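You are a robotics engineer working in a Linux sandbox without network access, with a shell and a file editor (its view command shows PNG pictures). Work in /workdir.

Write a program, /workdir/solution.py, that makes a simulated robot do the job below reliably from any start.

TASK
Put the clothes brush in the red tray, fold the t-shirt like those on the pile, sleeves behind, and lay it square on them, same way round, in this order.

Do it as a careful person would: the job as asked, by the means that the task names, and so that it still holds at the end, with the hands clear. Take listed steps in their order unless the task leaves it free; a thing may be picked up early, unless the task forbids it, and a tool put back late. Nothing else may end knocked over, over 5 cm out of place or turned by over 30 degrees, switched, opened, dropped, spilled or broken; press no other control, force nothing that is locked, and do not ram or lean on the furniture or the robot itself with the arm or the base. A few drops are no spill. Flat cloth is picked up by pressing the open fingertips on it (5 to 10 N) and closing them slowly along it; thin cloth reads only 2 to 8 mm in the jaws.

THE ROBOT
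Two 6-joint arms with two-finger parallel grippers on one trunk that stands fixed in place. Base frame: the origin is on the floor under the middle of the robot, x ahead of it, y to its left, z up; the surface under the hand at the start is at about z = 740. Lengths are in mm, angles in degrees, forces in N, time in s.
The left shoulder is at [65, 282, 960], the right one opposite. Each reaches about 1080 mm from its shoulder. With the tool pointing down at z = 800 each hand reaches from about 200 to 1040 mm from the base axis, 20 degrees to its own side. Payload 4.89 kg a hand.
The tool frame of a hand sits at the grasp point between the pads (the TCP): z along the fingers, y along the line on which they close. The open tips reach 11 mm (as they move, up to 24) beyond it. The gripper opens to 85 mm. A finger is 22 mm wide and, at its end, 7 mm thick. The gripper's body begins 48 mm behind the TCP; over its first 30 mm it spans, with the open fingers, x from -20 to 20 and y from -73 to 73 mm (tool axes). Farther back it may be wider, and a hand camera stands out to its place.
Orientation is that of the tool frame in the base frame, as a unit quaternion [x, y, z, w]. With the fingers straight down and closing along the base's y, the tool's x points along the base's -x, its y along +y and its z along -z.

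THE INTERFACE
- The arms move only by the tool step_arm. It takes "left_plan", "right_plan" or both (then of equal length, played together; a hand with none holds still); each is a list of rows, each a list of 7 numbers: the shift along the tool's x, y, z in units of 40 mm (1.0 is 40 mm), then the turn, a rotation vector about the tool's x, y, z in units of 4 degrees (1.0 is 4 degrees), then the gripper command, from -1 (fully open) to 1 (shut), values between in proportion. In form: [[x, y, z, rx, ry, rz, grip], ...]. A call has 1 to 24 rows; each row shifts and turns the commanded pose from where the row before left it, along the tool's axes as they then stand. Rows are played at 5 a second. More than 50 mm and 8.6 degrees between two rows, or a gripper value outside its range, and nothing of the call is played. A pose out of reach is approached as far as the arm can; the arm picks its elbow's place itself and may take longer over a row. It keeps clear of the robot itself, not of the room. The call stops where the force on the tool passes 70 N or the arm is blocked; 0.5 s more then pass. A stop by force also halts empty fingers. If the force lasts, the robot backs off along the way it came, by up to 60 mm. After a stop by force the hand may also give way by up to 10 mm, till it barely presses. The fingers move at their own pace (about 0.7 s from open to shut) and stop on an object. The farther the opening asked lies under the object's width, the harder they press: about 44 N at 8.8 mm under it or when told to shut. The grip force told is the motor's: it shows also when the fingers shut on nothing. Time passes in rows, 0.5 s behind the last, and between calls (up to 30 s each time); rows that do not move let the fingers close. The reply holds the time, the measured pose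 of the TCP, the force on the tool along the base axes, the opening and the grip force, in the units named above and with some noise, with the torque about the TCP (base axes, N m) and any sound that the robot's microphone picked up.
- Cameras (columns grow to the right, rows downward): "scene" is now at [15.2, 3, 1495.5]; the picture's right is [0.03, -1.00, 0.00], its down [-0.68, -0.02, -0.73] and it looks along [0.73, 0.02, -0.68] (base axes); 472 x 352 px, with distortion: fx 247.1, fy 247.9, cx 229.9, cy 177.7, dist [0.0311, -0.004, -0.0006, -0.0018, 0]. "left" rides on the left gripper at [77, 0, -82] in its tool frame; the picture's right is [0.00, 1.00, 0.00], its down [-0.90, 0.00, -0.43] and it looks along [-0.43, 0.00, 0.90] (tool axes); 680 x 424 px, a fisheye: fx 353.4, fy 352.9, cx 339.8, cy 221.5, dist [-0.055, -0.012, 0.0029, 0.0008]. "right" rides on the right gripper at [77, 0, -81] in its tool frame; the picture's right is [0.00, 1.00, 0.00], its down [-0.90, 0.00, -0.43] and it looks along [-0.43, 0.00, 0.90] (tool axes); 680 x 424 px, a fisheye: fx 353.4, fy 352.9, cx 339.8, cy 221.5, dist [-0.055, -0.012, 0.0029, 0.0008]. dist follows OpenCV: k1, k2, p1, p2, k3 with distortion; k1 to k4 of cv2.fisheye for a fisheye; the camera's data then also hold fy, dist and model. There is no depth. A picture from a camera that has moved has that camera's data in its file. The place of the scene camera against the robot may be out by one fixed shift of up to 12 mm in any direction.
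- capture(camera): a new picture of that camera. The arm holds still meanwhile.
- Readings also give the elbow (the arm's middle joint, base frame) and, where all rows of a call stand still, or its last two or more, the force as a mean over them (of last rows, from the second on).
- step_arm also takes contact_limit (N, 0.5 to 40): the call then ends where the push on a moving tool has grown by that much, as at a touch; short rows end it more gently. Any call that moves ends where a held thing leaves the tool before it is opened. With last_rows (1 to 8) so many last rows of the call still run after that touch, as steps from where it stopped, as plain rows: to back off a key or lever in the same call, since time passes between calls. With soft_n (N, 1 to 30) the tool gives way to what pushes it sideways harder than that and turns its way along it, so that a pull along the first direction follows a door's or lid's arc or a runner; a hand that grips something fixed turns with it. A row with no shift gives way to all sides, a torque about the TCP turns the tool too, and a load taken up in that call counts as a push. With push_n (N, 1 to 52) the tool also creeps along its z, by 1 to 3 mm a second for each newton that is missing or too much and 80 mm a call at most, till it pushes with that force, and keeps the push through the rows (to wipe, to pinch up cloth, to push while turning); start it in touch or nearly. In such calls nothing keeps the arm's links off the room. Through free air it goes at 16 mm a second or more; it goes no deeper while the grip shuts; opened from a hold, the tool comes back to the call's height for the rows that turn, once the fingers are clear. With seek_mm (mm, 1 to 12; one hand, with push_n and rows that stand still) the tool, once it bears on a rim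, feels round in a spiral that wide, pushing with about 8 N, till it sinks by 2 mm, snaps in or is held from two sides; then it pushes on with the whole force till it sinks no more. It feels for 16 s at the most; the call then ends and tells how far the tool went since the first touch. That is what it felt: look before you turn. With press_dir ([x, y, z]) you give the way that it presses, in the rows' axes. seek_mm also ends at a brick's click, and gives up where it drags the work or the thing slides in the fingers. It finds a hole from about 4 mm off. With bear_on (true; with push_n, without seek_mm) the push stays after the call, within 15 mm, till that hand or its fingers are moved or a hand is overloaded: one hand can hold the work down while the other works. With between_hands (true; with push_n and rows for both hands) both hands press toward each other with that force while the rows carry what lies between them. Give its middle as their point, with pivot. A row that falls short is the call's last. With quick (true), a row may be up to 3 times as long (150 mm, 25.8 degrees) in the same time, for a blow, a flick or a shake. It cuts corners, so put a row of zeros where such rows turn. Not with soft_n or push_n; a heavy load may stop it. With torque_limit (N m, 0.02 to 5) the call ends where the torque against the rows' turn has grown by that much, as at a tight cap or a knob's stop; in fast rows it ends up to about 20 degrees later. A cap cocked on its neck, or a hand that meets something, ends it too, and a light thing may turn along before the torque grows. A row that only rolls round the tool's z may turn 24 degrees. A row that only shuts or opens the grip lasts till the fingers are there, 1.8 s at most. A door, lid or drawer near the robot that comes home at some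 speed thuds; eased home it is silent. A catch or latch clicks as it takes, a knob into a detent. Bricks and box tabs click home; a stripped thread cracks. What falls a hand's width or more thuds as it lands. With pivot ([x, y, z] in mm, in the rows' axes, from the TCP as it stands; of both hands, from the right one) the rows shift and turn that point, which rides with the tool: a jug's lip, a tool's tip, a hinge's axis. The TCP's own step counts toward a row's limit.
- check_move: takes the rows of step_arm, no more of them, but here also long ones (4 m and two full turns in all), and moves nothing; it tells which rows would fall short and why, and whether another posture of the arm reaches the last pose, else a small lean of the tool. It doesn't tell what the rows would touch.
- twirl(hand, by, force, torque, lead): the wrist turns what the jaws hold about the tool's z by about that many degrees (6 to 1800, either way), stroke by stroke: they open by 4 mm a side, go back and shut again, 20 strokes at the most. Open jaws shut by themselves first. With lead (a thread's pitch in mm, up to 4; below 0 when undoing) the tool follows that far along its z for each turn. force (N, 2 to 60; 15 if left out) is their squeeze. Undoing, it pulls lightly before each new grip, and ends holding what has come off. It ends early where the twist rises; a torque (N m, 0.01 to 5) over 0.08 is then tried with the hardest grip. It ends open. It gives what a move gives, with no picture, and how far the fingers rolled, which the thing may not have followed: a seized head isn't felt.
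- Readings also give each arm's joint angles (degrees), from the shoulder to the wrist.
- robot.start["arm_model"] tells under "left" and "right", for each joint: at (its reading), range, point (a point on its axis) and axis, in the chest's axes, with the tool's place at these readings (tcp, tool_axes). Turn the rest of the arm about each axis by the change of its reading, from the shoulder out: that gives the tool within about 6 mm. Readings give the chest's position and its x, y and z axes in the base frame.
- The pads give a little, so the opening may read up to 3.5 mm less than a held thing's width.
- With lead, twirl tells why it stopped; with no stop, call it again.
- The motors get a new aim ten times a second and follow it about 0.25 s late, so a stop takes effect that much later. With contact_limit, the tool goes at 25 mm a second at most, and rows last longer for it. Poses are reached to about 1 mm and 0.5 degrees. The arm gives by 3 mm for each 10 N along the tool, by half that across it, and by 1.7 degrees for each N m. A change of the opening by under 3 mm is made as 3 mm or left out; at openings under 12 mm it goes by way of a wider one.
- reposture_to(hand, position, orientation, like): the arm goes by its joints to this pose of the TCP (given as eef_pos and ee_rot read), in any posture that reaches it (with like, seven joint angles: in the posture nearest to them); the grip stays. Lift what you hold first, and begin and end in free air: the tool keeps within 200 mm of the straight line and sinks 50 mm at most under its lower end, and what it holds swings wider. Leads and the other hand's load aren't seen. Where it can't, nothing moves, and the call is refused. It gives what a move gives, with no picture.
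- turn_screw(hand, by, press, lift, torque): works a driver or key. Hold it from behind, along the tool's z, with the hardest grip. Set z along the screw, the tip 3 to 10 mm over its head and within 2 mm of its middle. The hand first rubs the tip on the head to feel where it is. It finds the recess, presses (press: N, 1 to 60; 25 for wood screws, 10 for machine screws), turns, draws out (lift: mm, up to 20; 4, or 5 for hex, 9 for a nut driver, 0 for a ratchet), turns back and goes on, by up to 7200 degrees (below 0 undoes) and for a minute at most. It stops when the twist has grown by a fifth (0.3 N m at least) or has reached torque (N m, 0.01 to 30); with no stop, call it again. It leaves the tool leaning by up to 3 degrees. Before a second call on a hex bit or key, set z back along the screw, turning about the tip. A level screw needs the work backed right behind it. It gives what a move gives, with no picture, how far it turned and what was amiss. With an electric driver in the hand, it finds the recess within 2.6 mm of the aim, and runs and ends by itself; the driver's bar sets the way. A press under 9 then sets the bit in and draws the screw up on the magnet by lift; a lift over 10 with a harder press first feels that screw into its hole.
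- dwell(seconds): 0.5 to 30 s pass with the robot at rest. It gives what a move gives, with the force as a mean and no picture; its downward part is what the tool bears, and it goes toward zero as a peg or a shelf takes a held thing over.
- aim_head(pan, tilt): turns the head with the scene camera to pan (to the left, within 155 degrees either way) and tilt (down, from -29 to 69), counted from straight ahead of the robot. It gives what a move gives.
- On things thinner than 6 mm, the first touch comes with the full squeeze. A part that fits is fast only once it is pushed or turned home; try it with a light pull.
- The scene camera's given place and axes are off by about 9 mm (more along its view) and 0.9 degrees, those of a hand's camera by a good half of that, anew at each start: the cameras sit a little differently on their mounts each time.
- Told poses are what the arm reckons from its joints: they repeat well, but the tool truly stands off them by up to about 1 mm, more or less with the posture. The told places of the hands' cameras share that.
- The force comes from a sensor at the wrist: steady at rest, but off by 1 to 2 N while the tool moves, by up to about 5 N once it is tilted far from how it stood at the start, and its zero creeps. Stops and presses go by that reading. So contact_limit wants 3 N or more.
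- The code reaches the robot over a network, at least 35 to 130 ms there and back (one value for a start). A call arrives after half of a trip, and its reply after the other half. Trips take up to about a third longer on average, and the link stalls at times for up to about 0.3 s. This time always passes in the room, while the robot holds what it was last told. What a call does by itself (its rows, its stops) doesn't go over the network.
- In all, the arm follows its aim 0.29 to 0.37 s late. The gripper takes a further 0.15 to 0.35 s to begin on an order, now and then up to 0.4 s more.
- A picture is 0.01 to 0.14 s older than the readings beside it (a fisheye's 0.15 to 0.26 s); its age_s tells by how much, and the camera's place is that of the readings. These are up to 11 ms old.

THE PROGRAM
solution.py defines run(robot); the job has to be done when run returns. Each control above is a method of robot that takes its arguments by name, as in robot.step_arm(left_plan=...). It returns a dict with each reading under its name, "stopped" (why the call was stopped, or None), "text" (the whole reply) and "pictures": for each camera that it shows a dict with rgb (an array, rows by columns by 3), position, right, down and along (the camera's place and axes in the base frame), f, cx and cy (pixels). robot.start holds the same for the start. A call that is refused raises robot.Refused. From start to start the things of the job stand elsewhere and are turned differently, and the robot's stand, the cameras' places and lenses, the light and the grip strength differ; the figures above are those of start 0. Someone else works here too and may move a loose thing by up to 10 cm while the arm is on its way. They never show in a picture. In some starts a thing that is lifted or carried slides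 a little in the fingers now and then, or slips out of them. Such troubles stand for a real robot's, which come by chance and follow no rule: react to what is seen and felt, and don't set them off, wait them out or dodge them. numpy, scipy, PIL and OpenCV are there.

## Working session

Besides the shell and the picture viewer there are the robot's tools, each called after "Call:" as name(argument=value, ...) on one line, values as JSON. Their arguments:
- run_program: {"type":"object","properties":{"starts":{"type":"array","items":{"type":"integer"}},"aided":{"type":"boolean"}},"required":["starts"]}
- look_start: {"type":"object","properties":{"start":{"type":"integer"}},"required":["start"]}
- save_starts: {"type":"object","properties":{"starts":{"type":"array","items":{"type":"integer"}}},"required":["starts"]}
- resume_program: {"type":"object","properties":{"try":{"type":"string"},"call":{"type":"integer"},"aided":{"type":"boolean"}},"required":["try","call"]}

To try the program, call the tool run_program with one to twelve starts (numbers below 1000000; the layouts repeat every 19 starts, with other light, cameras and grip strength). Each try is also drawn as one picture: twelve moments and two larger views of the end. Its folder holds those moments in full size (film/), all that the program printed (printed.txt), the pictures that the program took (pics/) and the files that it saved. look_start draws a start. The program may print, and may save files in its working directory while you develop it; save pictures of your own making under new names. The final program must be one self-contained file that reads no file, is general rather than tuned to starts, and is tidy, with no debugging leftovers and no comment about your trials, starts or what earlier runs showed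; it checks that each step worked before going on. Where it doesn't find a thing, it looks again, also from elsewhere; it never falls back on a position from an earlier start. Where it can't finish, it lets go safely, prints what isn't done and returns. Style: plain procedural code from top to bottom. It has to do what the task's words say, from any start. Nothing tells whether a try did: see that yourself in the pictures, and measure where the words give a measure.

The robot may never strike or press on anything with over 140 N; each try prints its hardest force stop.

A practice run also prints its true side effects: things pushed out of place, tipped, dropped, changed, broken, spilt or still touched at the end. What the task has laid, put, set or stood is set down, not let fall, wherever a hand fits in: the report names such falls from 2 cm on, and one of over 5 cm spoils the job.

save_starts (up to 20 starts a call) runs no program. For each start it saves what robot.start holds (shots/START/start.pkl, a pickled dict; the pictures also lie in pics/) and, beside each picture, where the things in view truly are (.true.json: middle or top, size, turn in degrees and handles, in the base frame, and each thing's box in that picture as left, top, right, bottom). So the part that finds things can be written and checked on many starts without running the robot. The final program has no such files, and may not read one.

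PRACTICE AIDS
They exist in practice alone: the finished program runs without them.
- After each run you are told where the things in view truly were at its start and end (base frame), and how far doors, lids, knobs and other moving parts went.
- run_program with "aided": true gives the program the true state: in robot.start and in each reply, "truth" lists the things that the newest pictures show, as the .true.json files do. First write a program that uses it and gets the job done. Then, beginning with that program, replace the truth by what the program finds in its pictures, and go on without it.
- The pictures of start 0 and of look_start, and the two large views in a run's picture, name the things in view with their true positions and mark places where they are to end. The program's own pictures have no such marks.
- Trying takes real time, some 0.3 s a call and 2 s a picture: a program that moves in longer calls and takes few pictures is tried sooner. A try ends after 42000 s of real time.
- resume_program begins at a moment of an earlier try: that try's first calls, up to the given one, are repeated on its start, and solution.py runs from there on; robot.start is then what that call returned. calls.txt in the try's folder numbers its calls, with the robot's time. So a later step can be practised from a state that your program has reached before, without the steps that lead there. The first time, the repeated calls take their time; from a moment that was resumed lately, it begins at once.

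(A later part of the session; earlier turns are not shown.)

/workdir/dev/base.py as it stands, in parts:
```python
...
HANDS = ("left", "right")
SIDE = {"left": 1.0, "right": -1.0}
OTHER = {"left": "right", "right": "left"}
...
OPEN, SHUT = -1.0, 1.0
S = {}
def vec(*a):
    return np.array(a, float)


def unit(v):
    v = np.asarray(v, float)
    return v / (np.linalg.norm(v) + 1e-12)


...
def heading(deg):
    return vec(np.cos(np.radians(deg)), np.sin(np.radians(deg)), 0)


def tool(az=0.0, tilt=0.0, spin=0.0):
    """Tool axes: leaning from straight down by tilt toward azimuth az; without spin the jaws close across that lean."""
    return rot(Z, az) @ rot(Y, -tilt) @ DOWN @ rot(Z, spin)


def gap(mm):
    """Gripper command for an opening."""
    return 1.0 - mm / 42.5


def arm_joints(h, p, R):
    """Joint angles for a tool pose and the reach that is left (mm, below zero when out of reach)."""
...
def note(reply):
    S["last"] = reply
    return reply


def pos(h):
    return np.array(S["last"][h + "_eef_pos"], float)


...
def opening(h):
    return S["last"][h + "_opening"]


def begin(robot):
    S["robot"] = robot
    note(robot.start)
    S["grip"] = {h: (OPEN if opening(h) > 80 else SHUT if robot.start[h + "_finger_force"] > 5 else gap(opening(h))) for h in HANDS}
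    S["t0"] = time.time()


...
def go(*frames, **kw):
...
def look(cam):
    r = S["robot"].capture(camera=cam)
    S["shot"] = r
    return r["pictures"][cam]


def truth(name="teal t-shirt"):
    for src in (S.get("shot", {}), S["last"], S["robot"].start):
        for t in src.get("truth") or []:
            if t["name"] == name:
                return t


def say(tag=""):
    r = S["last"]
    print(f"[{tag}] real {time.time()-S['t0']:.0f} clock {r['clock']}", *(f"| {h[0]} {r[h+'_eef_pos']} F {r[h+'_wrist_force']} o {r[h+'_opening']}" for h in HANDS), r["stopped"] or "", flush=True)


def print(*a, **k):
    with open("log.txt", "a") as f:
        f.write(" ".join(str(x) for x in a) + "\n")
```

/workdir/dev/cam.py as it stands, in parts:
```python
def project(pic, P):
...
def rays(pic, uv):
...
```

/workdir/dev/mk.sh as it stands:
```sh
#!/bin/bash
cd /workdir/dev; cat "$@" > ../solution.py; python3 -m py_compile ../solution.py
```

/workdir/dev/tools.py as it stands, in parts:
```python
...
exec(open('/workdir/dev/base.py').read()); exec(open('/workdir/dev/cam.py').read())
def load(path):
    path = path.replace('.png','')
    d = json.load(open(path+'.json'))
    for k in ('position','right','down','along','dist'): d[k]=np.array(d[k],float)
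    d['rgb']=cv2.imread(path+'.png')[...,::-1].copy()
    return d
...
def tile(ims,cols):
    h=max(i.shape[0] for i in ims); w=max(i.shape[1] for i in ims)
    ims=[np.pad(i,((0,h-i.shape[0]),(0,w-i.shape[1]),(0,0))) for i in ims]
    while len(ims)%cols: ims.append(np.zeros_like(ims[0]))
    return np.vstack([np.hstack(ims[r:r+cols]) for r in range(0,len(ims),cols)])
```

```bash
cd /workdir/dev && cat > vis.py <<'EOF'


def hsv_of(rgb, blur=0.8):
    hsv = cv2.cvtColor(cv2.GaussianBlur(rgb.astype(np.float32) / 255, (0, 0), blur), cv2.COLOR_RGB2HSV)
    return hsv[..., 0], hsv[..., 1], hsv[..., 2]


def teal(rgb):
    hue, sat, val = hsv_of(rgb)
    m = (hue > 165) & (hue < 198) & (sat > 0.27) & (sat * val > 0.05)
    m = cv2.morphologyEx(m.astype(np.uint8), cv2.MORPH_OPEN, np.ones((2, 2), np.uint8), anchor=(0, 0))
    return ndimage.binary_fill_holes(m)


def sample(mask, uv, outside=False):
    u, v = np.rint(uv[..., 0]).astype(int), np.rint(uv[..., 1]).astype(int)
    inside = (u >= 0) & (v >= 0) & (u < mask.shape[1]) & (v < mask.shape[0])
    return np.where(inside, mask[np.clip(v, 0, mask.shape[0] - 1), np.clip(u, 0, mask.shape[1] - 1)], outside)


def hanging_part(pic, top):
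    """The cloth that hangs under the point top: its mask, and its lowest point on the upright plane through top."""
    labels, n = ndimage.label(teal(pic["rgb"]))
    facing = unit((top - pic["position"]) * vec(1, 1, 0))
    best = None
    for k in range(1, n + 1):
        v, u = np.nonzero(labels == k)
        if len(u) < 150:
            continue
        d = rays(pic, np.stack([u, v], -1))
        P = pic["position"] + d * (((top - pic["position"]) @ facing) / np.maximum(d @ facing, 1e-3))[:, None]
        near = np.linalg.norm((P - top)[:, :2], axis=1) < 220
        if near.sum() < 150:
            continue
        P = P[near]
        if best is None or P[:, 2].max() > best[2]:
            best = (labels == k, P[P[:, 2] < P[:, 2].min() + 5].mean(0), P[:, 2].max())
    return None if best is None else best[:2]


def lowest_tip(views, top, guess):
    """Lowest part of the space that all the views show as cloth: the point to pinch, and the height of the very end."""
    axes = [np.arange(top[0] - 170, top[0] + 170, 4.0), np.arange(top[1] - 170, top[1] + 170, 4.0), np.arange(guess[2] - 90, guess[2] + 130, 4.0)]
    P = np.stack(np.meshgrid(*axes, indexing="ij"), -1)
    hull = np.ones(P.shape[:3], bool)
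    for pic, mask in views:
        hull &= sample(mask, project(pic, P))
    hull = ndimage.binary_opening(hull, np.ones((2, 2, 2)))
    if not hull.any():
        return None
    k = np.nonzero(hull.any((0, 1)))[0][0]
    labels, n = ndimage.label(hull[:, :, k:k + 7])
    ids, counts = np.unique(labels[:, :, 0][labels[:, :, 0] > 0], return_counts=True)
    part = P[:, :, k:k + 7][labels == ids[counts.argmax()]]
    return np.append(part[:, :2].mean(0), axes[2][k])
EOF
cat > unf.py <<'EOF'


def hang_pose(h):
    return vec(600, 200 * SIDE[h], 1760), tool(-22 * SIDE[h], 92)


def tr(tag):
    t = truth()
    if t:
        print("  truth", tag, "H1 H2 S1 S2", t["own_corners"], "neck", t["neck"], "open", t["lies_open"], "corners", t["corners"], "top", t["top_z"])


def peek_pose(k, top, z, az, back, tilt=75):
    a = -SIDE[k] * az
    return np.append((top - back * heading(a))[:2], z), tool(a, tilt), OPEN


def take_lowest(k):
    """Hand k, already at its first viewpoint, pinches the lowest tip of what hangs from the other hand."""
    top = pos(OTHER[k])
    for attempt in range(4):
        a = look(k)
        tr("view")
        found = hanging_part(a, top)
        if found is None:
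            go({k: peek_pose(k, top, pos(k)[2] + 220, 25, 260)})
            continue
        mask_a, low = found
        print("  low", low.round())
        if mask_a[:3].any():
            go({k: peek_pose(k, top, pos(k)[2] - 180, 25, 260)})
            continue
        break
    go({k: peek_pose(k, top, low[2] + 30, 62, 190)})
    b = look(k)
    tr("view")
    mask_b, low = hanging_part(b, top)
    tip = lowest_tip([(a, mask_a), (b, mask_b)], top, low)
    print("  low", low.round(), "tip", tip.round(), "length", round(top[2] - tip[2]))
    az = -SIDE[k] * 55
    aim = tip + 22 * Z + 8 * heading(az)
    go({k: (aim - 90 * heading(az) - 10 * Z, tool(az, 92))}, {k: (aim,), "step": 45}, {k: (None, None, SHUT), "rows": 1})
    say("took")
    look(k)
    tr("took")
    return top[2] - pos(k)[2]


def swap(k, length, next_z):
    """Hand k rises with the tip it holds; the other hand lets go and turns to look at the new lowest tip."""
    h, s = OTHER[k], SIDE[OTHER[k]]
    top, R = hang_pose(k)
    mid = vec(600, 60 * s, 1500 - 0.1 * length)
    low = top + 0.8 * length * vec(0, s * 0.45, -0.89)
    Rh = tool(-40 * s, 75)
    go({k: (mid - 0.33 * length * s * Y, tool(35 * s, 85)), h: (mid + 0.33 * length * s * Y, tool(-35 * s, 80)), "step": 130},
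       {k: (top, R), h: (low, Rh), "step": 110},
       {h: (None, None, OPEN), "rows": 1},
       {h: (low - 130 * heading(-50 * s),)},
       {h: peek_pose(h, top, next_z, 25, 260)})
    say("swapped")
EOF
cat > e4.py <<'EOF'


def run(robot):
    begin(robot)
    c = np.array(truth()["centre"])
    T = tool(-28, 25)
    go({"left": (vec(c[0] - 40, c[1] + 20, 1000), T), "right": (vec(450, -330, 1150), tool(20, 60)), "ease": True})
    note(robot.aim_head(pan=0, tilt=18))
    top, R = hang_pose("left")
    go({"left": (vec(c[0], c[1], 790),), "step": 60}, {"left": (None, None, SHUT), "rows": 1},
       {"left": (vec(c[0] - 40, c[1] + 20, 1150), tool(-28, 45))}, {"left": (top, R), "right": peek_pose("right", top, 1220, 25, 260), "ease": True})
    say("lifted")
    look("scene")
    n = take_lowest("right")
    swap("right", n, 950)
    look("scene")
    n = take_lowest("left")
    swap("left", n, 950)
    look("scene")
    n = take_lowest("right")
    w = 0.5 * n
    go({"left": (vec(600, 0.75 * w, 1550), tool(-10, 80)), "right": (vec(600, -0.75 * w, 1450), tool(10, 80))},
       {"left": (vec(650, w, 1500), tool(-25, 60)), "right": (vec(650, -w, 1500), tool(25, 60)), "step": 60})
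    say("stretched")
    look("scene"); tr("stretched")
EOF
./mk.sh base.py cam.py vis.py unf.py e4.py; python3 -c "
from tools import *
exec(open('unf.py').read())
np.set_printoptions(precision=0,suppress=True)
for h in HANDS:
    k=OTHER[h]; top,R=hang_pose(h); print(h,arm_joints(h,top,R))
    for z in (850,1250,1400):
        for az,b in ((25,260),(62,190),(55,0)):
            print(z,az,arm_joints(k,*peek_pose(k,top,z,az,b,92 if b==0 else 75)[:2]))
    s=SIDE[k]
    for L in (400,900): print(arm_joints(k,top+0.8*L*vec(0,s*.45,-.89),tool(-40*s,75)))
" ; sed -i 's/^def print(\*a, \*\*k):/def print(*a, **k):/' base.py; python3 - <<'EOF'
import re
s=open('/workdir/dev/tools.py').read()
if 'builtins' not in s:
    s=s.replace("def load(path):","import builtins\nprint=builtins.print\nexec(open('/workdir/dev/vis.py').read())\ndef load(path):")
    open('/workdir/dev/tools.py','w').write(s)
EOF
cat log.txt | head -14; rm log.txt
```

```text
left (array([ -1.,   4.,  43., 139.,  67.,   1.]), np.float64(55.928912916789045))
850 25 (array([ 59.,  54., 122., 249., 122.,  10.]), np.float64(421.3734143106587))
850 62 (array([ 17.,  54., 123., 246.,  47., -14.]), np.float64(427.44116342744))
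850 55 (array([ 33.,  71.,  83., 247.,  68.,   1.]), np.float64(206.24662831490866))
1250 25 (array([ 59.,   2., 113., 187., 122.,  10.]), np.float64(367.0138233649346))
1250 62 (array([ 17.,   1., 114., 184.,  47., -14.]), np.float64(370.8813459952918))
1250 55 (array([ 33.,  32.,  86., 210.,  68.,   1.]), np.float64(218.40187372147022))
1400 25 (array([ 59.,  -3.,  96., 165., 122.,  10.]), np.float64(267.2498334610905))
1400 62 (array([ 17.,  -4.,  96., 161.,  47., -14.]), np.float64(269.96570874105635))
1400 55 (array([ 33.,  25.,  72., 190.,  68.,   1.]), np.float64(157.22183258767643))
(array([ 26.,   7.,  74., 156.,  77.,  -4.]), np.float64(164.27806221024628))
(array([  2.,  10., 128., 209.,  53., -11.]), np.float64(460.3480105869148))
right (array([ -1.,   4.,  43., 139.,  67.,   1.]), np.float64(55.928912916789045))
850 25 (array([ 59.,  54., 122., 249., 122.,  10.]), np.float64(421.3734143106587))
```

```bash
cd /workdir/dev && sed -i 's/25, 260)/36, 240)/g; s/62, 190)/70, 190)/; s/vec(600, 200 \* SIDE\[h\], 1760)/vec(630, 200 * SIDE[h], 1760)/' unf.py e4.py && ./mk.sh base.py cam.py vis.py unf.py e4.py
```

```text
(no output)
```

Call:
run_program(starts=[0,2,3,5,7,9], aided=true)

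```text
start 0: the program crashed; ended at 42 s after 26 calls; force stops 0; side effects: studio tee on the floor; picture: runs/006_start0/film.png
truly, at the start (base frame, mm): clothes brush middle [912.0, -353.0, 795.0], turned -80.0 degrees; tee caddy top [804.0, 438.0, 744.0], turned -97.0 degrees; teal t-shirt middle [847.0, -29.0, 784.0], its own corners (two of the hem, then the upper outer ends) [[855.0, -122.0, 743.0], [829.0, -18.0, 742.0], [972.0, -109.0, 752.0], [788.0, -97.0, 741.0]], the middle of its top edge [879.0, 81.0, 744.0], 12% lying open; red tray middle [804.0, 438.0, 757.0], turned -97.0 degrees; folded teal t-shirt middle [922.0, -371.0, 769.0], turned -94.0 degrees; folded teal t-shirt middle [916.0, -365.0, 750.0], turned -96.0 degrees
truly, at the end (base frame, mm): clothes brush middle [912.0, -353.0, 795.0], turned -80.0 degrees; tee caddy top [804.0, 438.0, 744.0], turned -97.0 degrees; teal t-shirt middle [507.0, -17.0, 23.0], its own corners (two of the hem, then the upper outer ends) [[381.0, -43.0, 29.0], [475.0, 164.0, 15.0], [648.0, -57.0, 13.0], [422.0, -111.0, 8.0]], the middle of its top edge [560.0, -29.0, 3.0], 20% lying open
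Traceback (most recent call last):
  File "solution.py", line 345, in run
    n = take_lowest("right")
  File "solution.py", line 298, in take_lowest
    go({k: peek_pose(k, top, low[2] + 30, 70, 190)})
                             ^^^
UnboundLocalError: cannot access local variable 'low' where it is not associated with a value

start 2: the program crashed; ended at 37 s after 26 calls; force stops 0; side effects: studio tee on the floor; picture: runs/006_start2/film.png
truly, at the start (base frame, mm): clothes brush middle [912.0, -307.0, 795.0], turned -80.0 degrees; tee caddy top [822.0, 452.0, 744.0], turned -73.0 degrees; teal t-shirt middle [893.0, -12.0, 784.0], its own corners (two of the hem, then the upper outer ends) [[885.0, 82.0, 743.0], [911.0, -23.0, 742.0], [767.0, 68.0, 752.0], [952.0, 57.0, 741.0]], the middle of its top edge [861.0, -121.0, 744.0], 12% lying open; folded teal t-shirt middle [922.0, -326.0, 769.0], turned -94.0 degrees; folded teal t-shirt middle [916.0, -320.0, 750.0], turned -97.0 degrees; red tray middle [822.0, 452.0, 757.0], turned -73.0 degrees
truly, at the end (base frame, mm): clothes brush middle [912.0, -307.0, 795.0], turned -80.0 degrees; tee caddy top [822.0, 452.0, 744.0], turned -73.0 degrees
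Traceback (most recent call last):
  File "solution.py", line 345, in run
    n = take_lowest("right")
  File "solution.py", line 298, in take_lowest
    go({k: peek_pose(k, top, low[2] + 30, 70, 190)})
                             ^^^
UnboundLocalError: cannot access local variable 'low' where it is not associated with a value

start 3: the program ran to its end; ended at 42 s after 27 calls; force stops 0; side effects: studio tee is still touched; picture: runs/006_start3/film.png
truly, at the start (base frame, mm): clothes brush middle [892.0, -370.0, 795.0], turned -89.0 degrees; tee caddy top [839.0, 438.0, 744.0], turned -101.0 degrees; teal t-shirt middle [893.0, -12.0, 784.0], its own corners (two of the hem, then the upper outer ends) [[885.0, 82.0, 743.0], [911.0, -23.0, 742.0], [767.0, 68.0, 752.0], [952.0, 57.0, 741.0]], the middle of its top edge [861.0, -121.0, 744.0], 12% lying open; folded teal t-shirt middle [899.0, -389.0, 769.0], turned -102.0 degrees; folded teal t-shirt middle [894.0, -382.0, 750.0], turned -105.0 degrees
truly, at the end (base frame, mm): clothes brush middle [892.0, -370.0, 795.0], turned -89.0 degrees; tee caddy top [839.0, 438.0, 744.0], turned -101.0 degrees; teal t-shirt middle [668.0, -1.0, 1396.0], its own corners (two of the hem, then the upper outer ends) [[697.0, 261.0, 1359.0], [672.0, 244.0, 1330.0], [667.0, -237.0, 1442.0], [738.0, -42.0, 1124.0]], the middle of its top edge [634.0, -252.0, 1373.0], 18% lying open

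start 5: the program crashed; ended at 12 s after 7 calls; force stops 0; side effects: studio tee is still touched; picture: runs/006_start5/film.png
truly, at the start (base frame, mm): clothes brush middle [922.0, -325.0, 795.0], turned -57.0 degrees; tee caddy top [836.0, 445.0, 744.0], turned -97.0 degrees; teal t-shirt middle [847.0, -29.0, 784.0], its own corners (two of the hem, then the upper outer ends) [[855.0, -122.0, 743.0], [829.0, -18.0, 742.0], [972.0, -109.0, 752.0], [788.0, -97.0, 741.0]], the middle of its top edge [879.0, 81.0, 744.0], 12% lying open
truly, at the end (base frame, mm): clothes brush middle [922.0, -325.0, 795.0], turned -57.0 degrees; tee caddy top [836.0, 445.0, 744.0], turned -97.0 degrees; teal t-shirt middle [673.0, 166.0, 1657.0], its own corners (two of the hem, then the upper outer ends) [[751.0, 84.0, 1606.0], [694.0, 134.0, 1666.0], [766.0, 177.0, 1569.0], [659.0, 92.0, 1419.0]], the middle of its top edge [743.0, 204.0, 1500.0], 9% lying open
Traceback (most recent call last):
  File "solution.py", line 339, in run
    n = take_lowest("right")
  File "solution.py", line 303, in take_lowest
    print("  low", low.round(), "tip", tip.round(), "length", round(top[2] - tip[2]))
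                                       ^^^^^^^^^
AttributeError: 'NoneType' object has no attribute 'round'

start 7: the program ran to its end; ended at 42 s after 25 calls; force stops 0; side effects: studio tee is still touched; picture: runs/006_start7/film.png
truly, at the start (base frame, mm): clothes brush middle [889.0, -403.0, 795.0], turned -70.0 degrees; tee caddy top [831.0, 446.0, 744.0], turned -75.0 degrees; teal t-shirt middle [847.0, -29.0, 784.0], its own corners (two of the hem, then the upper outer ends) [[855.0, -122.0, 743.0], [829.0, -18.0, 742.0], [972.0, -109.0, 752.0], [788.0, -97.0, 741.0]], the middle of its top edge [879.0, 81.0, 744.0], 12% lying open; folded teal t-shirt middle [902.0, -419.0, 769.0], turned -83.0 degrees; folded teal t-shirt middle [895.0, -414.0, 750.0], turned -86.0 degrees; red tray middle [831.0, 446.0, 757.0], turned -75.0 degrees
truly, at the end (base frame, mm): clothes brush middle [889.0, -403.0, 795.0], turned -70.0 degrees; tee caddy top [831.0, 446.0, 744.0], turned -75.0 degrees; teal t-shirt middle [662.0, 57.0, 1362.0], its own corners (two of the hem, then the upper outer ends) [[700.0, -22.0, 1055.0], [674.0, 344.0, 1229.0], [618.0, 300.0, 1269.0], [626.0, -309.0, 1495.0]], the middle of its top edge [659.0, -59.0, 1283.0], 17% lying open

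start 9: the program crashed; ended at 36 s after 26 calls; force stops 0; side effects: studio tee on the floor; picture: runs/006_start9/film.png
truly, at the start (base frame, mm): clothes brush middle [847.0, -338.0, 795.0], turned -83.0 degrees; tee caddy top [781.0, 449.0, 744.0], turned -94.0 degrees; teal t-shirt middle [893.0, -12.0, 784.0], its own corners (two of the hem, then the upper outer ends) [[885.0, 82.0, 743.0], [911.0, -23.0, 742.0], [767.0, 68.0, 752.0], [952.0, 57.0, 741.0]], the middle of its top edge [861.0, -121.0, 744.0], 12% lying open; folded teal t-shirt middle [856.0, -357.0, 769.0], turned -97.0 degrees
truly, at the end (base frame, mm): clothes brush middle [847.0, -338.0, 795.0], turned -83.0 degrees; tee caddy top [781.0, 449.0, 744.0], turned -94.0 degrees
Traceback (most recent call last):
  File "solution.py", line 345, in run
    n = take_lowest("right")
  File "solution.py", line 298, in take_lowest
    go({k: peek_pose(k, top, low[2] + 30, 70, 190)})
                             ^^^
UnboundLocalError: cannot access local variable 'low' where it is not associated with a value
```

```bash
cd /workdir/runs; for s in 0 3; do echo == $s; grep -v "rows" 006_start$s/log.txt | sed 's/\.0\b//g; s/ corners.*//; s/F \[[^]]*\]//g' | cut -c1-190; done; ls 006_start0/pics | grep png | tr '\n' ' '; cd ../dev; cat > sheet.py <<'EOF'
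import sys,glob,os
from tools import *
# sheet.py run cols scale [filter...]
run=sys.argv[1]; cols=int(sys.argv[2]); sc=float(sys.argv[3]); flt=sys.argv[4:]
ims=[]
for r in run.split(','):
  for f in sorted(glob.glob(f'/workdir/runs/{r}/pics/*.png')):
    n=os.path.basename(f)[:-4]
    if n.startswith('000'): continue
    if flt and not any(x in n for x in flt): continue
    im=cv2.imread(f)
    if 'scene' not in n: im=im[::-1,::-1]
    im=cv2.resize(im,None,fx=sc*(424/352 if 'scene' in n else 1),fy=sc*(424/352 if 'scene' in n else 1),interpolation=cv2.INTER_AREA)
    cv2.putText(im,r[4:]+' '+n,(3,12),0,0.45,(0,255,255),1); ims.append(im)
cv2.imwrite('/workdir/v/a.png',tile(ims,cols))
EOF
python3 sheet.py 006_start0,006_start3 5 0.55
```

```text
== 0
[lifted] real 258 clock 12.7 | l [629.7, 199.7, 1759.1]  o 12 | r [435.5, 58.5, 1219.5]  o 85.2 
  truth view H1 H2 S1 S2 [[735, 63, 1598], [720, 133, 1671], [777, 176, 1569], [675, 102, 1414]] neck [725, 170, 1489] open 0.08
  low [ 704.   98. 1418.]
  truth view H1 H2 S1 S2 [[733, 64, 1597], [720, 133, 1672], [773, 178, 1568], [672, 103, 1414]] neck [718, 173, 1488] open 0.08
  low [ 735.  162. 1422.] tip [ 648.  102. 1412.] length 347
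[took] real 386 clock 17.8 | l [629.3, 199.2, 1759.2]  o 12 | r [653, 108.2, 1434.6]  o 1.5 
  truth took H1 H2 S1 S2 [[734, 63, 1597], [721, 133, 1672], [778, 178, 1570], [688, 116, 1412]] neck [726, 172, 1489] open 0.08
[swapped] real 465 clock 23.2 | l [437, -60.7, 951.4]  o 85.2 | r [629.2, -199.6, 1760.5]  o 1.5 
  truth view H1 H2 S1 S2 [[743, -233, 1246], [749, -152, 1025], [585, -223, 1136], [637, -204, 1729]] neck [641, -267, 1466] open 0.1
  low [ 710.  -88. 1128.]
  truth view H1 H2 S1 S2 [[744, -223, 1245], [743, -146, 1024], [583, -233, 1137], [637, -204, 1729]] neck [643, -268, 1466] open 0.1
  low [ 737. -160. 1015.] tip [ 629.  -76. 1073.] length 687
[took] real 503 clock 28.1 | l [634.3, -82.4, 1095.3]  o 0 | r [629, -199.6, 1760.3]  o 1.5 
  truth took H1 H2 S1 S2 [[744, -223, 1245], [745, -146, 1025], [584, -239, 1137], [637, -204, 1729]] neck [645, -270, 1467] open 0.09
[swapped] real 554 clock 32.9 | l [631.3, 199.1, 1760.5]  o 0 | r [434.2, 56.6, 949.8]  o 85.2 
  truth view H1 H2 S1 S2 [[381, -43, 29], [475, 164, 15], [648, -57, 13], [422, -111, 8]] neck [560, -29, 3] open 0.2
  truth view H1 H2 S1 S2 [[381, -43, 29], [475, 164, 15], [648, -57, 13], [422, -111, 8]] neck [560, -29, 3] open 0.2
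  truth view H1 H2 S1 S2 [[381, -43, 29], [475, 164, 15], [648, -57, 13], [422, -111, 8]] neck [560, -29, 3] open 0.2
  truth view H1 H2 S1 S2 [[381, -43, 29], [475, 164, 15], [648, -57, 13], [422, -111, 8]] neck [560, -29, 3] open 0.2
   out of reach: right -86
== 3
[lifted] real 202 clock 10.3 | l [629.8, 199.2, 1761]  o 10.3 | r [436.4, 59, 1219.5]  o 85.1 
  truth view H1 H2 S1 S2 [[691, 228, 1523], [677, 179, 1602], [647, 135, 1416], [731, 223, 1436]] neck [741, 105, 1489] open 0.08
  low [ 648.  175. 1387.]
  truth view H1 H2 S1 S2 [[690, 230, 1521], [676, 179, 1601], [644, 136, 1415], [725, 224, 1435]] neck [740, 107, 1487] open 0.08
  low [ 740.  159. 1521.] tip [ 722.  137. 1499.] length 262
[took] real 332 clock 15.9 | l [630.1, 198.8, 1760.4]  o 10.3 | r [726.2, 143.9, 1520.9]  o 8.4 
  truth took H1 H2 S1 S2 [[691, 240, 1524], [686, 192, 1602], [699, 197, 1443], [734, 239, 1439]] neck [756, 170, 1494] open 0.08
[swapped] real 455 clock 21.3 | l [436.1, -59.5, 950.9]  o 85.1 | r [628.7, -200.1, 1760]  o 8.4 
  truth view H1 H2 S1 S2 [[701, -218, 1240], [633, -165, 1310], [646, -178, 1666], [625, -239, 1582]] neck [667, -194, 1732] open 0.06
  low [ 675. -137. 1208.]
  truth view H1 H2 S1 S2 [[702, -218, 1239], [638, -161, 1310], [646, -177, 1665], [624, -238, 1582]] neck [668, -194, 1731] open 0.06
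  low [ 698. -175. 1311.] tip [ 778. -220. 1333.] length 427
[took] real 563 clock 27.3 | l [783.5, -225.1, 1356.4]  o 4 | r [628.9, -199.9, 1759.7]  o 8.4 
  truth took H1 H2 S1 S2 [[770, -281, 1252], [762, -254, 1339], [654, -181, 1667], [629, -236, 1580]] neck [667, -195, 1731] open 0.09
[swapped] real 656 clock 32.6 | l [629.7, 200.2, 1759.2]  o 4 | r [436.7, 62.6, 951.8]  o 85.1 
  truth view H1 H2 S1 S2 [[712, 204, 1648], [685, 238, 1633], [535, 181, 1227], [666, 134, 1304]] neck [646, 106, 1241] open 0.08
  truth view H1 H2 S1 S2 [[714, 207, 1649], [686, 241, 1635], [525, 198, 1228], [658, 157, 1302]] neck [638, 135, 1238] open 0.07
  low [ 675.  138. 1260.]
  truth view H1 H2 S1 S2 [[711, 204, 1647], [686, 238, 1632], [523, 191, 1228], [658, 148, 1302]] neck [639, 122, 1239] open 0.08
  low [ 542.  232. 1238.] tip [ 538.   97. 1236.] length 523
[took] real 751 clock 39.6 | l [629.3, 200.3, 1758.8]  o 4 | r [543.4, 103.9, 1259.3]  o 5.3 
  truth took H1 H2 S1 S2 [[712, 204, 1648], [685, 239, 1633], [552, 157, 1227], [657, 139, 1302]] neck [631, 105, 1239] open 0.07
[stretched] real 790 clock 42 | l [648.9, 249.8, 1501.5]  o 4 | r [648.3, -251.5, 1498.7]  o 5.3 
  truth stretched H1 H2 S1 S2 [[695, 260, 1359], [671, 244, 1330], [667, -237, 1442], [739, -42, 1125]] neck [633, -252, 1373] open 0.18
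000_left.png 000_right.png 000_scene.png 005_scene.png 006_right.png 008_right.png 011_right.png 014_scene.png 015_left.png 017_left.png 019_left.png 022_scene.png 023_right.png 025_right.png 027_right.png 030_right.png 
```

View /workdir/v/a.png

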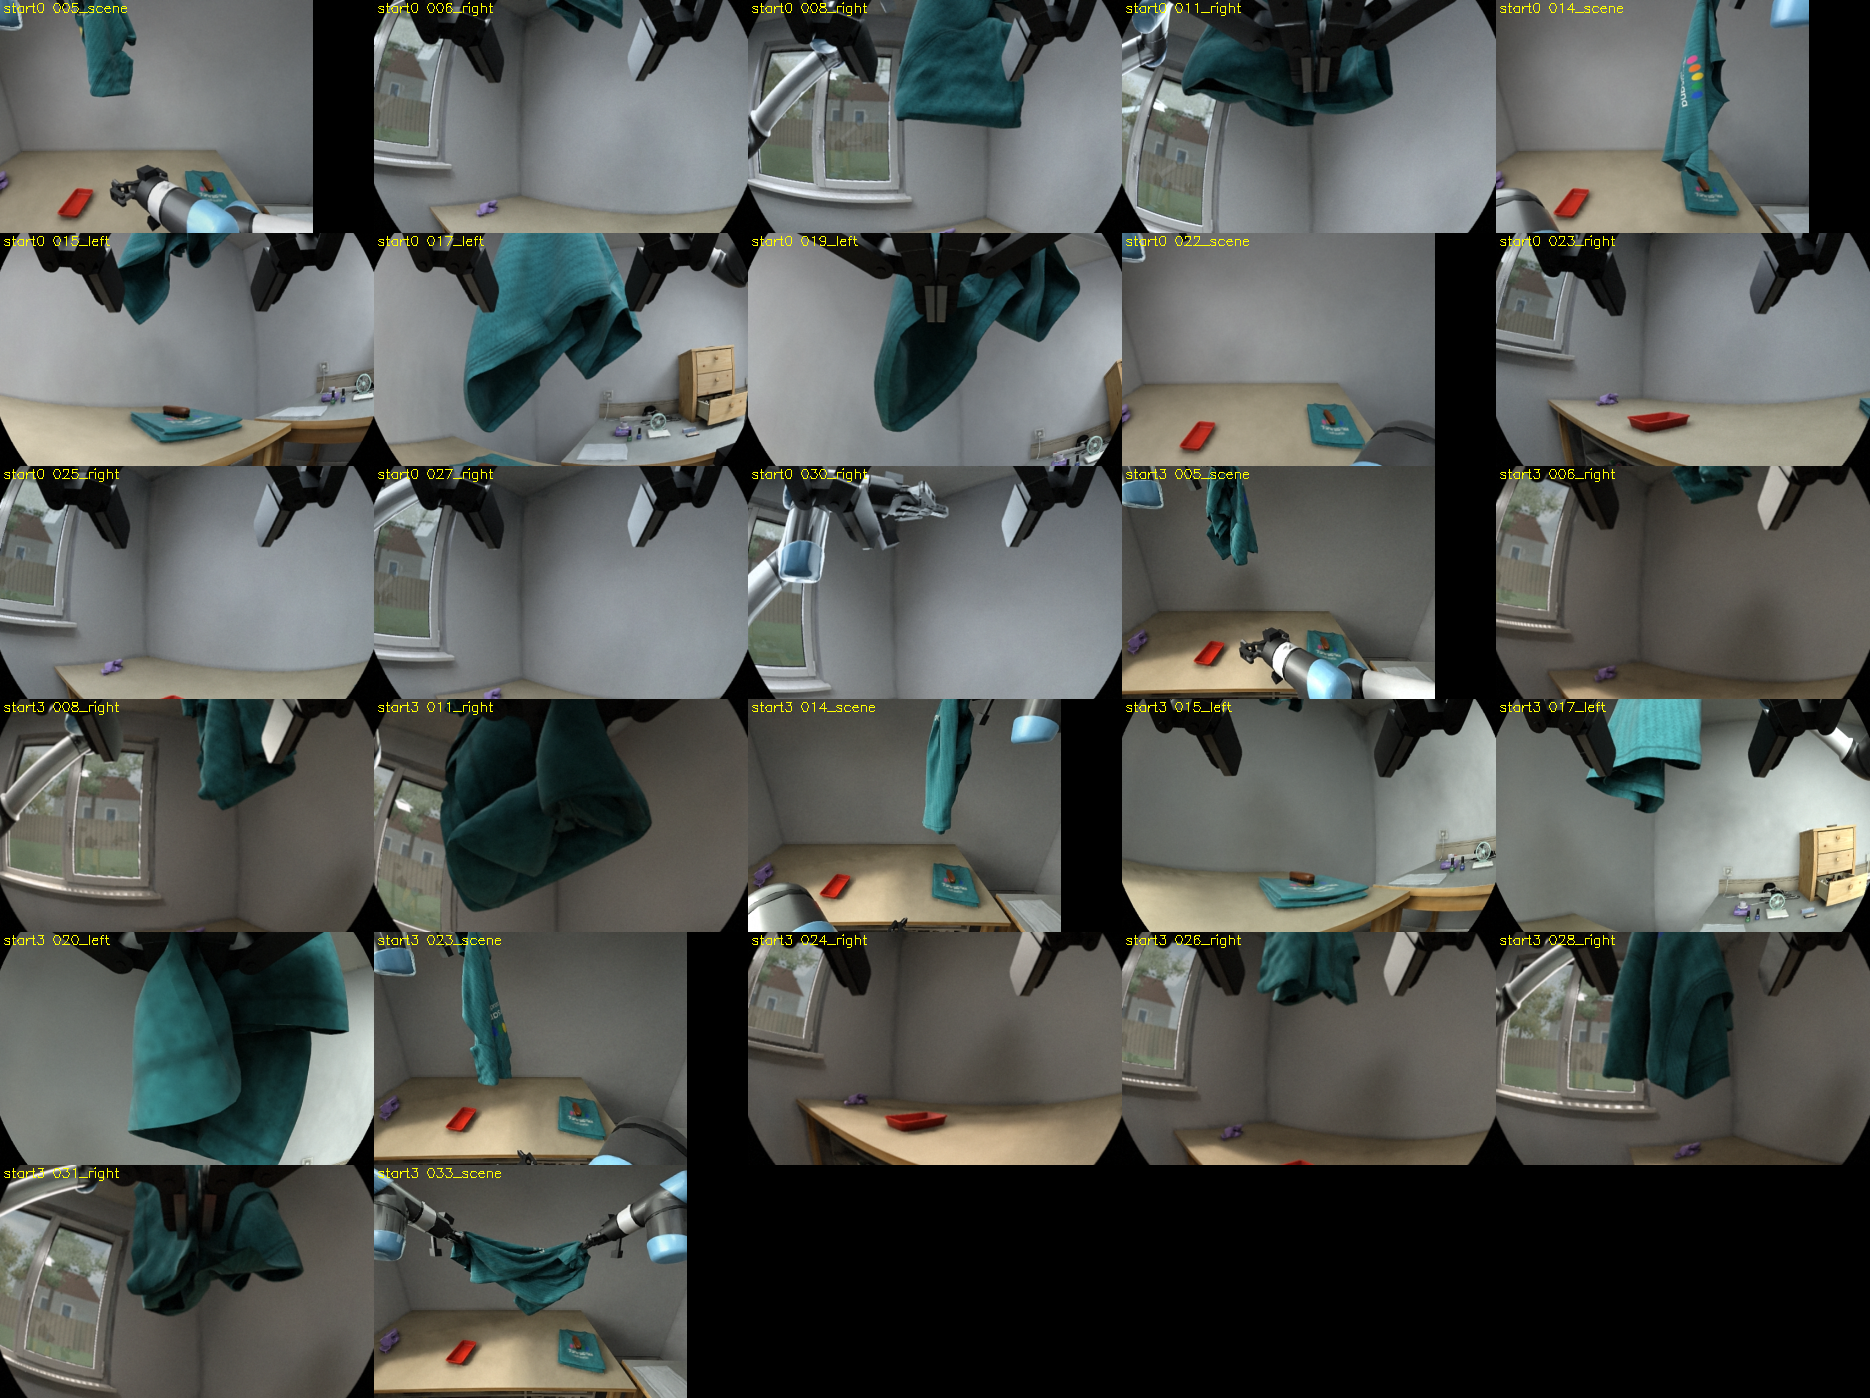

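```bash
cd /workdir/dev && cat > vis.py <<'EOF'


def hsv_of(rgb, blur=0.8):
    hsv = cv2.cvtColor(cv2.GaussianBlur(rgb.astype(np.float32) / 255, (0, 0), blur), cv2.COLOR_RGB2HSV)
    return hsv[..., 0], hsv[..., 1], hsv[..., 2]


def teal(rgb):
    hue, sat, val = hsv_of(rgb)
    m = (hue > 160) & (hue < 198) & (sat > 0.27) & (sat * val > 0.03)
    return ndimage.binary_fill_holes(ndimage.binary_opening(m, np.ones((2, 2))))


def sample(mask, uv, outside=False):
    u, v = np.rint(uv[..., 0]).astype(int), np.rint(uv[..., 1]).astype(int)
    inside = (u >= 0) & (v >= 0) & (u < mask.shape[1]) & (v < mask.shape[0])
    return np.where(inside, mask[np.clip(v, 0, mask.shape[0] - 1), np.clip(u, 0, mask.shape[1] - 1)], outside)


def pile_cover(pic):
    """Where the pile shows in a picture."""
    c, along = S["pile"][0], heading(S["pile"][1])
    across = np.cross(Z, along)
    a, b, z = np.meshgrid(np.linspace(-215, 215, 9), np.linspace(-175, 175, 9), [725, 800])
    uv = project(pic, vec(c[0], c[1], 0) + a[..., None] * along + b[..., None] * across + z[..., None] * Z).reshape(-1, 2)
    uv = uv[uv[:, 0] > -900]
    cover = np.zeros(pic["rgb"].shape[:2], np.uint8)
    if len(uv) > 2:
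        cv2.fillConvexPoly(cover, cv2.convexHull(uv.astype(np.int32)), 1)
    return cover > 0


def finger_cover(pic):
    """Where a hand's own fingers hide the view."""
    if pic["model"] != "fisheye":
        return np.zeros(pic["rgb"].shape[:2], bool)
    hue, sat, val = hsv_of(pic["rgb"])
    v, u = np.mgrid[:val.shape[0], :val.shape[1]]
    edge = pic["cy"] + 25
    return (v > edge) & ((np.abs(u - pic["cx"]) > 75) | (v > edge + 130)) & ~teal(pic["rgb"])


def hanging_part(pic, top):
    """The cloth that hangs under the point top: its mask, and its points on the upright plane through top."""
    labels, n = ndimage.label(teal(pic["rgb"]) & ~pile_cover(pic))
    facing = unit((top - pic["position"]) * vec(1, 1, 0))
    mask, points = np.zeros(labels.shape, bool), []
    for k in range(1, n + 1):
        v, u = np.nonzero(labels == k)
        if len(u) < 200:
            continue
        d = rays(pic, np.stack([u, v], -1))
        P = pic["position"] + d * (((top - pic["position"]) @ facing) / np.maximum(d @ facing, 1e-3))[:, None]
        near = np.linalg.norm((P - top)[:, :2], axis=1) < 260
        hue = np.median(hsv_of(pic["rgb"])[0][v, u])
        if near.mean() > 0.6 and hue < 195:
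            mask[v, u] = True
            points.append(P[near])
    return (mask, np.vstack(points)) if points else (mask, None)


def lowest_of(P):
    return P[P[:, 2] < P[:, 2].min() + 5].mean(0)


def lowest_tip(views, top, guess):
    """Lowest part of the space that all the views show as cloth: where to pinch it, and the height of its very end."""
    axes = [np.arange(top[0] - 200, top[0] + 200, 4.0), np.arange(top[1] - 200, top[1] + 200, 4.0), np.arange(guess[2] - 100, guess[2] + 100, 4.0)]
    P = np.stack(np.meshgrid(*axes, indexing="ij"), -1).astype(np.float32)
    hull = np.ones(P.shape[:3], bool)
    for pic, mask in views:
        if pic["model"] == "fisheye":
            hull[hull] = sample(mask, project(pic, P[hull]))
        else:
            hull[hull] = sample(ndimage.binary_dilation(mask, iterations=6) | pile_cover(pic), project(pic, P[hull]), True)
    hull = ndimage.binary_opening(hull, np.ones((2, 2, 2)))
    if not hull.any():
        return None
    k = np.nonzero(hull.any((0, 1)))[0][0]
    labels, n = ndimage.label(hull[:, :, k:k + 4])
    ids, counts = np.unique(labels[:, :, 0][labels[:, :, 0] > 0], return_counts=True)
    part = P[:, :, k:k + 4][labels == ids[counts.argmax()]]
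    return np.append(part[:, :2].mean(0), axes[2][k])
EOF
cat > unf.py <<'EOF'


TABLE = 740.0
EDGE = 605.0


def hang_pose(h):
    return vec(610, 200 * SIDE[h], 1660), tool(-15 * SIDE[h], 70, 130 * SIDE[h])


def wide(h, tilt=0.0, az=0.0):
    """Tool axes with the jaws closing along x and the camera on the outer side."""
    return tool(az, tilt, 90 * SIDE[h])


def tr(tag):
    t = truth()
    if t:
        f = lambda k: np.round(t[k]).astype(int).tolist()
        print("  truth", tag, "H1 H2 S1 S2", f("own_corners"), "neck", f("neck"), "open", t["lies_open"], "top", t["top_z"], "corners", f("corners"))


def holds(h):
    return opening(h) > 0.6


def peek_pose(k, top, z, az, back, tilt=80):
    a = -SIDE[k] * az
    return np.append((top - back * heading(a))[:2], z), tool(a, tilt), OPEN


def take_lowest(k):
    """Hand k pinches the lowest tip of what hangs from the other hand. Gives the length between the hands."""
    top = pos(OTHER[k])
    for attempt in range(3):
        head = look("scene")
        tr("hang")
        mask, P = hanging_part(head, top + 30 * X)
        if P is None:
            return None
        low = lowest_of(P)
        axis = np.append(P[P[:, 2] < low[2] + 200, :2].mean(0), top[2])
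        low[2] = max(low[2], top[2] - 790)
        print("  head low", low.round(), "axis", axis.round())
        views = [(head, mask)]
        for az, back in ((34, 230), (72, 210)):
            go({k: peek_pose(k, axis, low[2] + 25, az, back)})
            pic = look(k)
            mask, P = hanging_part(pic, axis)
            if P is not None:
                views.append((pic, mask))
                low = lowest_of(P)
                print("  low", low.round())
        tip = lowest_tip(views, axis, low) if len(views) == 3 else None
        if tip is None:
            continue
        print("  tip", tip.round(), "length", round(top[2] - tip[2]))
        az = -SIDE[k] * 55
        aim = tip + 22 * Z + 10 * heading(az)
        go({k: (aim - 110 * heading(az) - 25 * Z, tool(az, 97))}, {k: (aim,), "step": 45}, {k: (aim + 2 * Z, None, SHUT), "rows": 5, "slow_grip": True})
        say("took")
        if holds(k):
            look(k)
            tr("took")
            return np.linalg.norm(top - pos(k))
        go({k: (aim - 150 * heading(az) - 40 * Z, None, OPEN)})


def swap(k, length):
    """Hand k rises with the tip it holds, and the other hand lets go."""
    h, s = OTHER[k], SIDE[OTHER[k]]
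    top, R = hang_pose(k)
    mid = vec(620, 60 * s, 1520 - 0.15 * length)
    low = top + 0.8 * length * vec(0.05, s * 0.5, -0.86)
    go({k: (mid - 0.35 * length * s * Y, tool(30 * s, 80, -80 * s)), h: (mid + 0.35 * length * s * Y, tool(-30 * s, 70, 70 * s)), "step": 130},
       {k: (top, R), h: (low, tool(-40 * s, 65)), "step": 120},
       {h: (low + 3 * Z, None, OPEN), "rows": 4},
       {h: (low - 170 * heading(-55 * s),)},
       {h: (vec(480, 200 * s, 1000), tool(-45 * s, 80))})
    say("swapped")


def pinch(spots, width=44.0, level=TABLE, force=7.0):
    """Press the fingertips on the cloth and close them along it. spots: hand -> (point, tool axes)."""
    at = {h: vec(p[0], p[1], level + 4) - 22 * R[:, 2] + 11 * np.hypot(R[0, 2], R[1, 2]) * Z for h, (p, R) in spots.items()}
    go({h: (at[h] + 70 * Z, R, gap(width)) for h, (p, R) in spots.items()}, {**{h: (at[h] + 3 * Z,) for h in spots}, "step": 35})
    say("hover")
    grips = [gap(width)] * 3 + list(np.linspace(gap(width), SHUT, 6)[1:])
    r = note(S["robot"].step_arm(**{h + "_plan": [[0, 0, 0, 0, 0, 0, float(g)] for g in grips] for h in spots}, push_n=force))
    for h in spots:
        S["grip"][h] = SHUT
    say("pinched")
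    return all(holds(h) for h in spots)
EOF
cat > rig.py <<'EOF'


def brush_and_tray(brush, tray):
    (b, b_az), (t, t_az) = brush, tray
    R = tool(b_az)
    rest = vec(690, 190, 804 - 39)
    go({"right": (vec(b[0], b[1], 900), R, gap(70)), "left": (vec(600, 430, 1050), tool())},
       {"right": (vec(b[0], b[1], 804),), "step": 35}, {"right": (None, None, gap(30)), "rows": 1})
    say("brush")
    go({"right": (vec(b[0], b[1], 900),)}, {"right": (vec(660, -250, 940), tool())}, {"right": (vec(660, 190, 940),)}, {"right": (rest + 15 * Z,), "step": 50})
    go({"right": (rest - 10 * Z,)}, contact_limit=4)
    rest = pos("right")
    say("set")
    go({"right": (None, None, gap(70)), "rows": 1}, {"right": (rest + 170 * Z,)}, {"right": (vec(520, -330, 1100), tool(10, 40), OPEN)})
    go({"left": (rest + 120 * Z, tool(), gap(70))}, {"left": (rest,), "step": 35}, {"left": (None, None, gap(30)), "rows": 1})
    inside = vec(t[0], t[1], rest[2] + 4)
    go({"left": (rest + 90 * Z,)}, {"left": (inside + 90 * Z, tool(t_az))}, {"left": (inside + 12 * Z,), "step": 35})
    go({"left": (inside - 10 * Z,)}, contact_limit=4)
    say("in tray")
    wall = vec(t[0], t[1], 774) - 50 * heading(t_az + 90)
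    go({"left": (None, None, gap(52)), "rows": 1}, {"left": (inside + 80 * Z,), "step": 40}, {"left": (wall + 60 * Z, None, gap(30))}, {"left": (wall,), "step": 25}, {"left": (None, None, SHUT), "rows": 4, "slow_grip": True})
    say("wall")
    park = vec(720, 760, 774)
    go({"left": (wall + 12 * Z,), "step": 10}, {"left": (park + 12 * Z, tool()), "step": 45}, {"left": (park,), "step": 6}, {"left": (None, None, gap(30)), "rows": 1}, {"left": (park + 150 * Z,)})
    say("parked")
EOF
cat > e5.py <<'EOF'


def norm_az(a):
    return (a + 90) % 180 - 90


def run(robot):
    begin(robot)
    go({"left": (vec(640, 430, 1180), tool(0, 5)), "right": (vec(700, -370, 1230), tool(0, 10)), "ease": True})
    look("scene")
    b, t, p = truth("clothes brush"), truth("red tray"), truth("folded teal t-shirt")
    S["pile"] = (p["centre"], norm_az(p["yaw"] + 90))
    c = np.array(truth()["centre"])
    brush_and_tray((b["centre"], norm_az(b["yaw"] + 90)), (t["centre"], norm_az(t["yaw"] + 90)))
    look("scene")
    go({"left": (vec(c[0] - 40, c[1] + 20, 1000), tool(-28, 25), gap(60)), "right": (vec(480, -200, 1000), tool(45, 80)), "ease": True})
    note(robot.aim_head(pan=0, tilt=20))
    top, R = hang_pose("left")
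    go({"left": (vec(c[0], c[1], 835),), "step": 60}, {"left": (vec(c[0], c[1], 833), None, SHUT), "rows": 4},
       {"left": (vec(c[0] - 40, c[1] + 20, 1150), tool(-28, 45, 40))}, {"left": (top, R), "step": 130})
    say("lifted")
    if not holds("left"):
        return
    k = "right"
    for turn in range(5):
        n = take_lowest(k)
        print("LENGTH", n)
        if n is None:
            return
        if n > 700:
            break
        swap(k, n)
        k = OTHER[k]
    w = 0.5 * n - 5
    go({h: (vec(620, 0.75 * w * SIDE[h], 1450 - 100 * (h == k)), tool(-15 * SIDE[h], 70, 90 * SIDE[h])) for h in HANDS},
       {**{h: (vec(620, 100 + w * SIDE[h], 1400), wide(h, 50)) for h in HANDS}, "step": 70})
    say("stretched")
    head = look("scene"); tr("stretched")
    go({h: (vec(620, 100 + w * SIDE[h], 1200), wide(h, 35)) for h in HANDS},
       {**{h: (vec(950, 100 + w * SIDE[h], 850), wide(h, 35)) for h in HANDS}, "step": 60})
    say("laid")
    note(robot.aim_head(pan=5, tilt=42))
    look("scene"); tr("laid")
EOF
./mk.sh base.py cam.py vis.py unf.py rig.py e5.py; python3 -c "
from tools import *
exec(open('unf.py').read().replace('print','builtins.print'))
np.set_printoptions(precision=0,suppress=True)
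S['pile']=([922,-371],-4)
print(arm_joints('left',*hang_pose('left')),arm_joints('right',*hang_pose('right')))
for h in HANDS:
  for p,t in (((620,1400),50),((620,1200),35),((950,850),35)): print(h,arm_joints(h,vec(p[0],100+370*SIDE[h],p[1]),wide(h,t)))
for n,top in (('005_scene',vec(630,200,1760)),('014_scene',vec(630,-200,1760)),('017_left',vec(700,-200,1760))):
    p=load('../runs/006_start0/pics/'+n); m,P=hanging_part(p,top+30*X); print(m.sum(),lowest_of(P))
"
```

```text
(array([   5.,    2.,   45.,  117.,   80., -134.]), np.float64(62.48976118404289)) (array([   5.,    2.,   45.,  117.,   80., -134.]), np.float64(62.48976118404289))
left (array([ -28.,  -13.,   87.,  120.,   69., -109.]), np.float64(221.52390797671342))
left (array([ -25.,  -10.,  105.,  127.,   76., -111.]), np.float64(317.90053824932676))
left (array([ -14.,   53.,   73.,  159.,   82., -102.]), np.float64(158.1070192731753))
right (array([  2.,  -9.,  84., 125.,  92., -88.]), np.float64(209.21891485931246))
right (array([  2.,  -6., 102., 131.,  91., -88.]), np.float64(303.3353607012949))
right (array([  1.,  54.,  69., 159.,  91., -89.]), np.float64(143.99924634471142))
10007 [ 668.  176. 1428.]
14416 [ 686. -118. 1092.]
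73418 [ 756. -181. 1008.]
```

```bash
cd /workdir/dev && sed -i 's/peek_pose(k, axis, low\[2\] + 25, az, back)/peek_pose(k, axis, low[2] + 15, az, back)/; s/def peek_pose(k, top, z, az, back, tilt=80)/def peek_pose(k, top, z, az, back, tilt=76)/' unf.py && ./mk.sh base.py cam.py vis.py unf.py rig.py e5.py; cat > lg.sh <<'EOF'
#!/bin/bash
for d in "$@"; do echo "== $d"; grep -v "^   rows.* $" /workdir/runs/$d/log.txt | sed 's/\.[0-9]\([],]\)/\1/g; s/F \[[^]]*\] //g; s/ corners.*//; s/, /,/g' | cut -c1-170; done
EOF
chmod +x lg.sh
```

```text
(no output)
```

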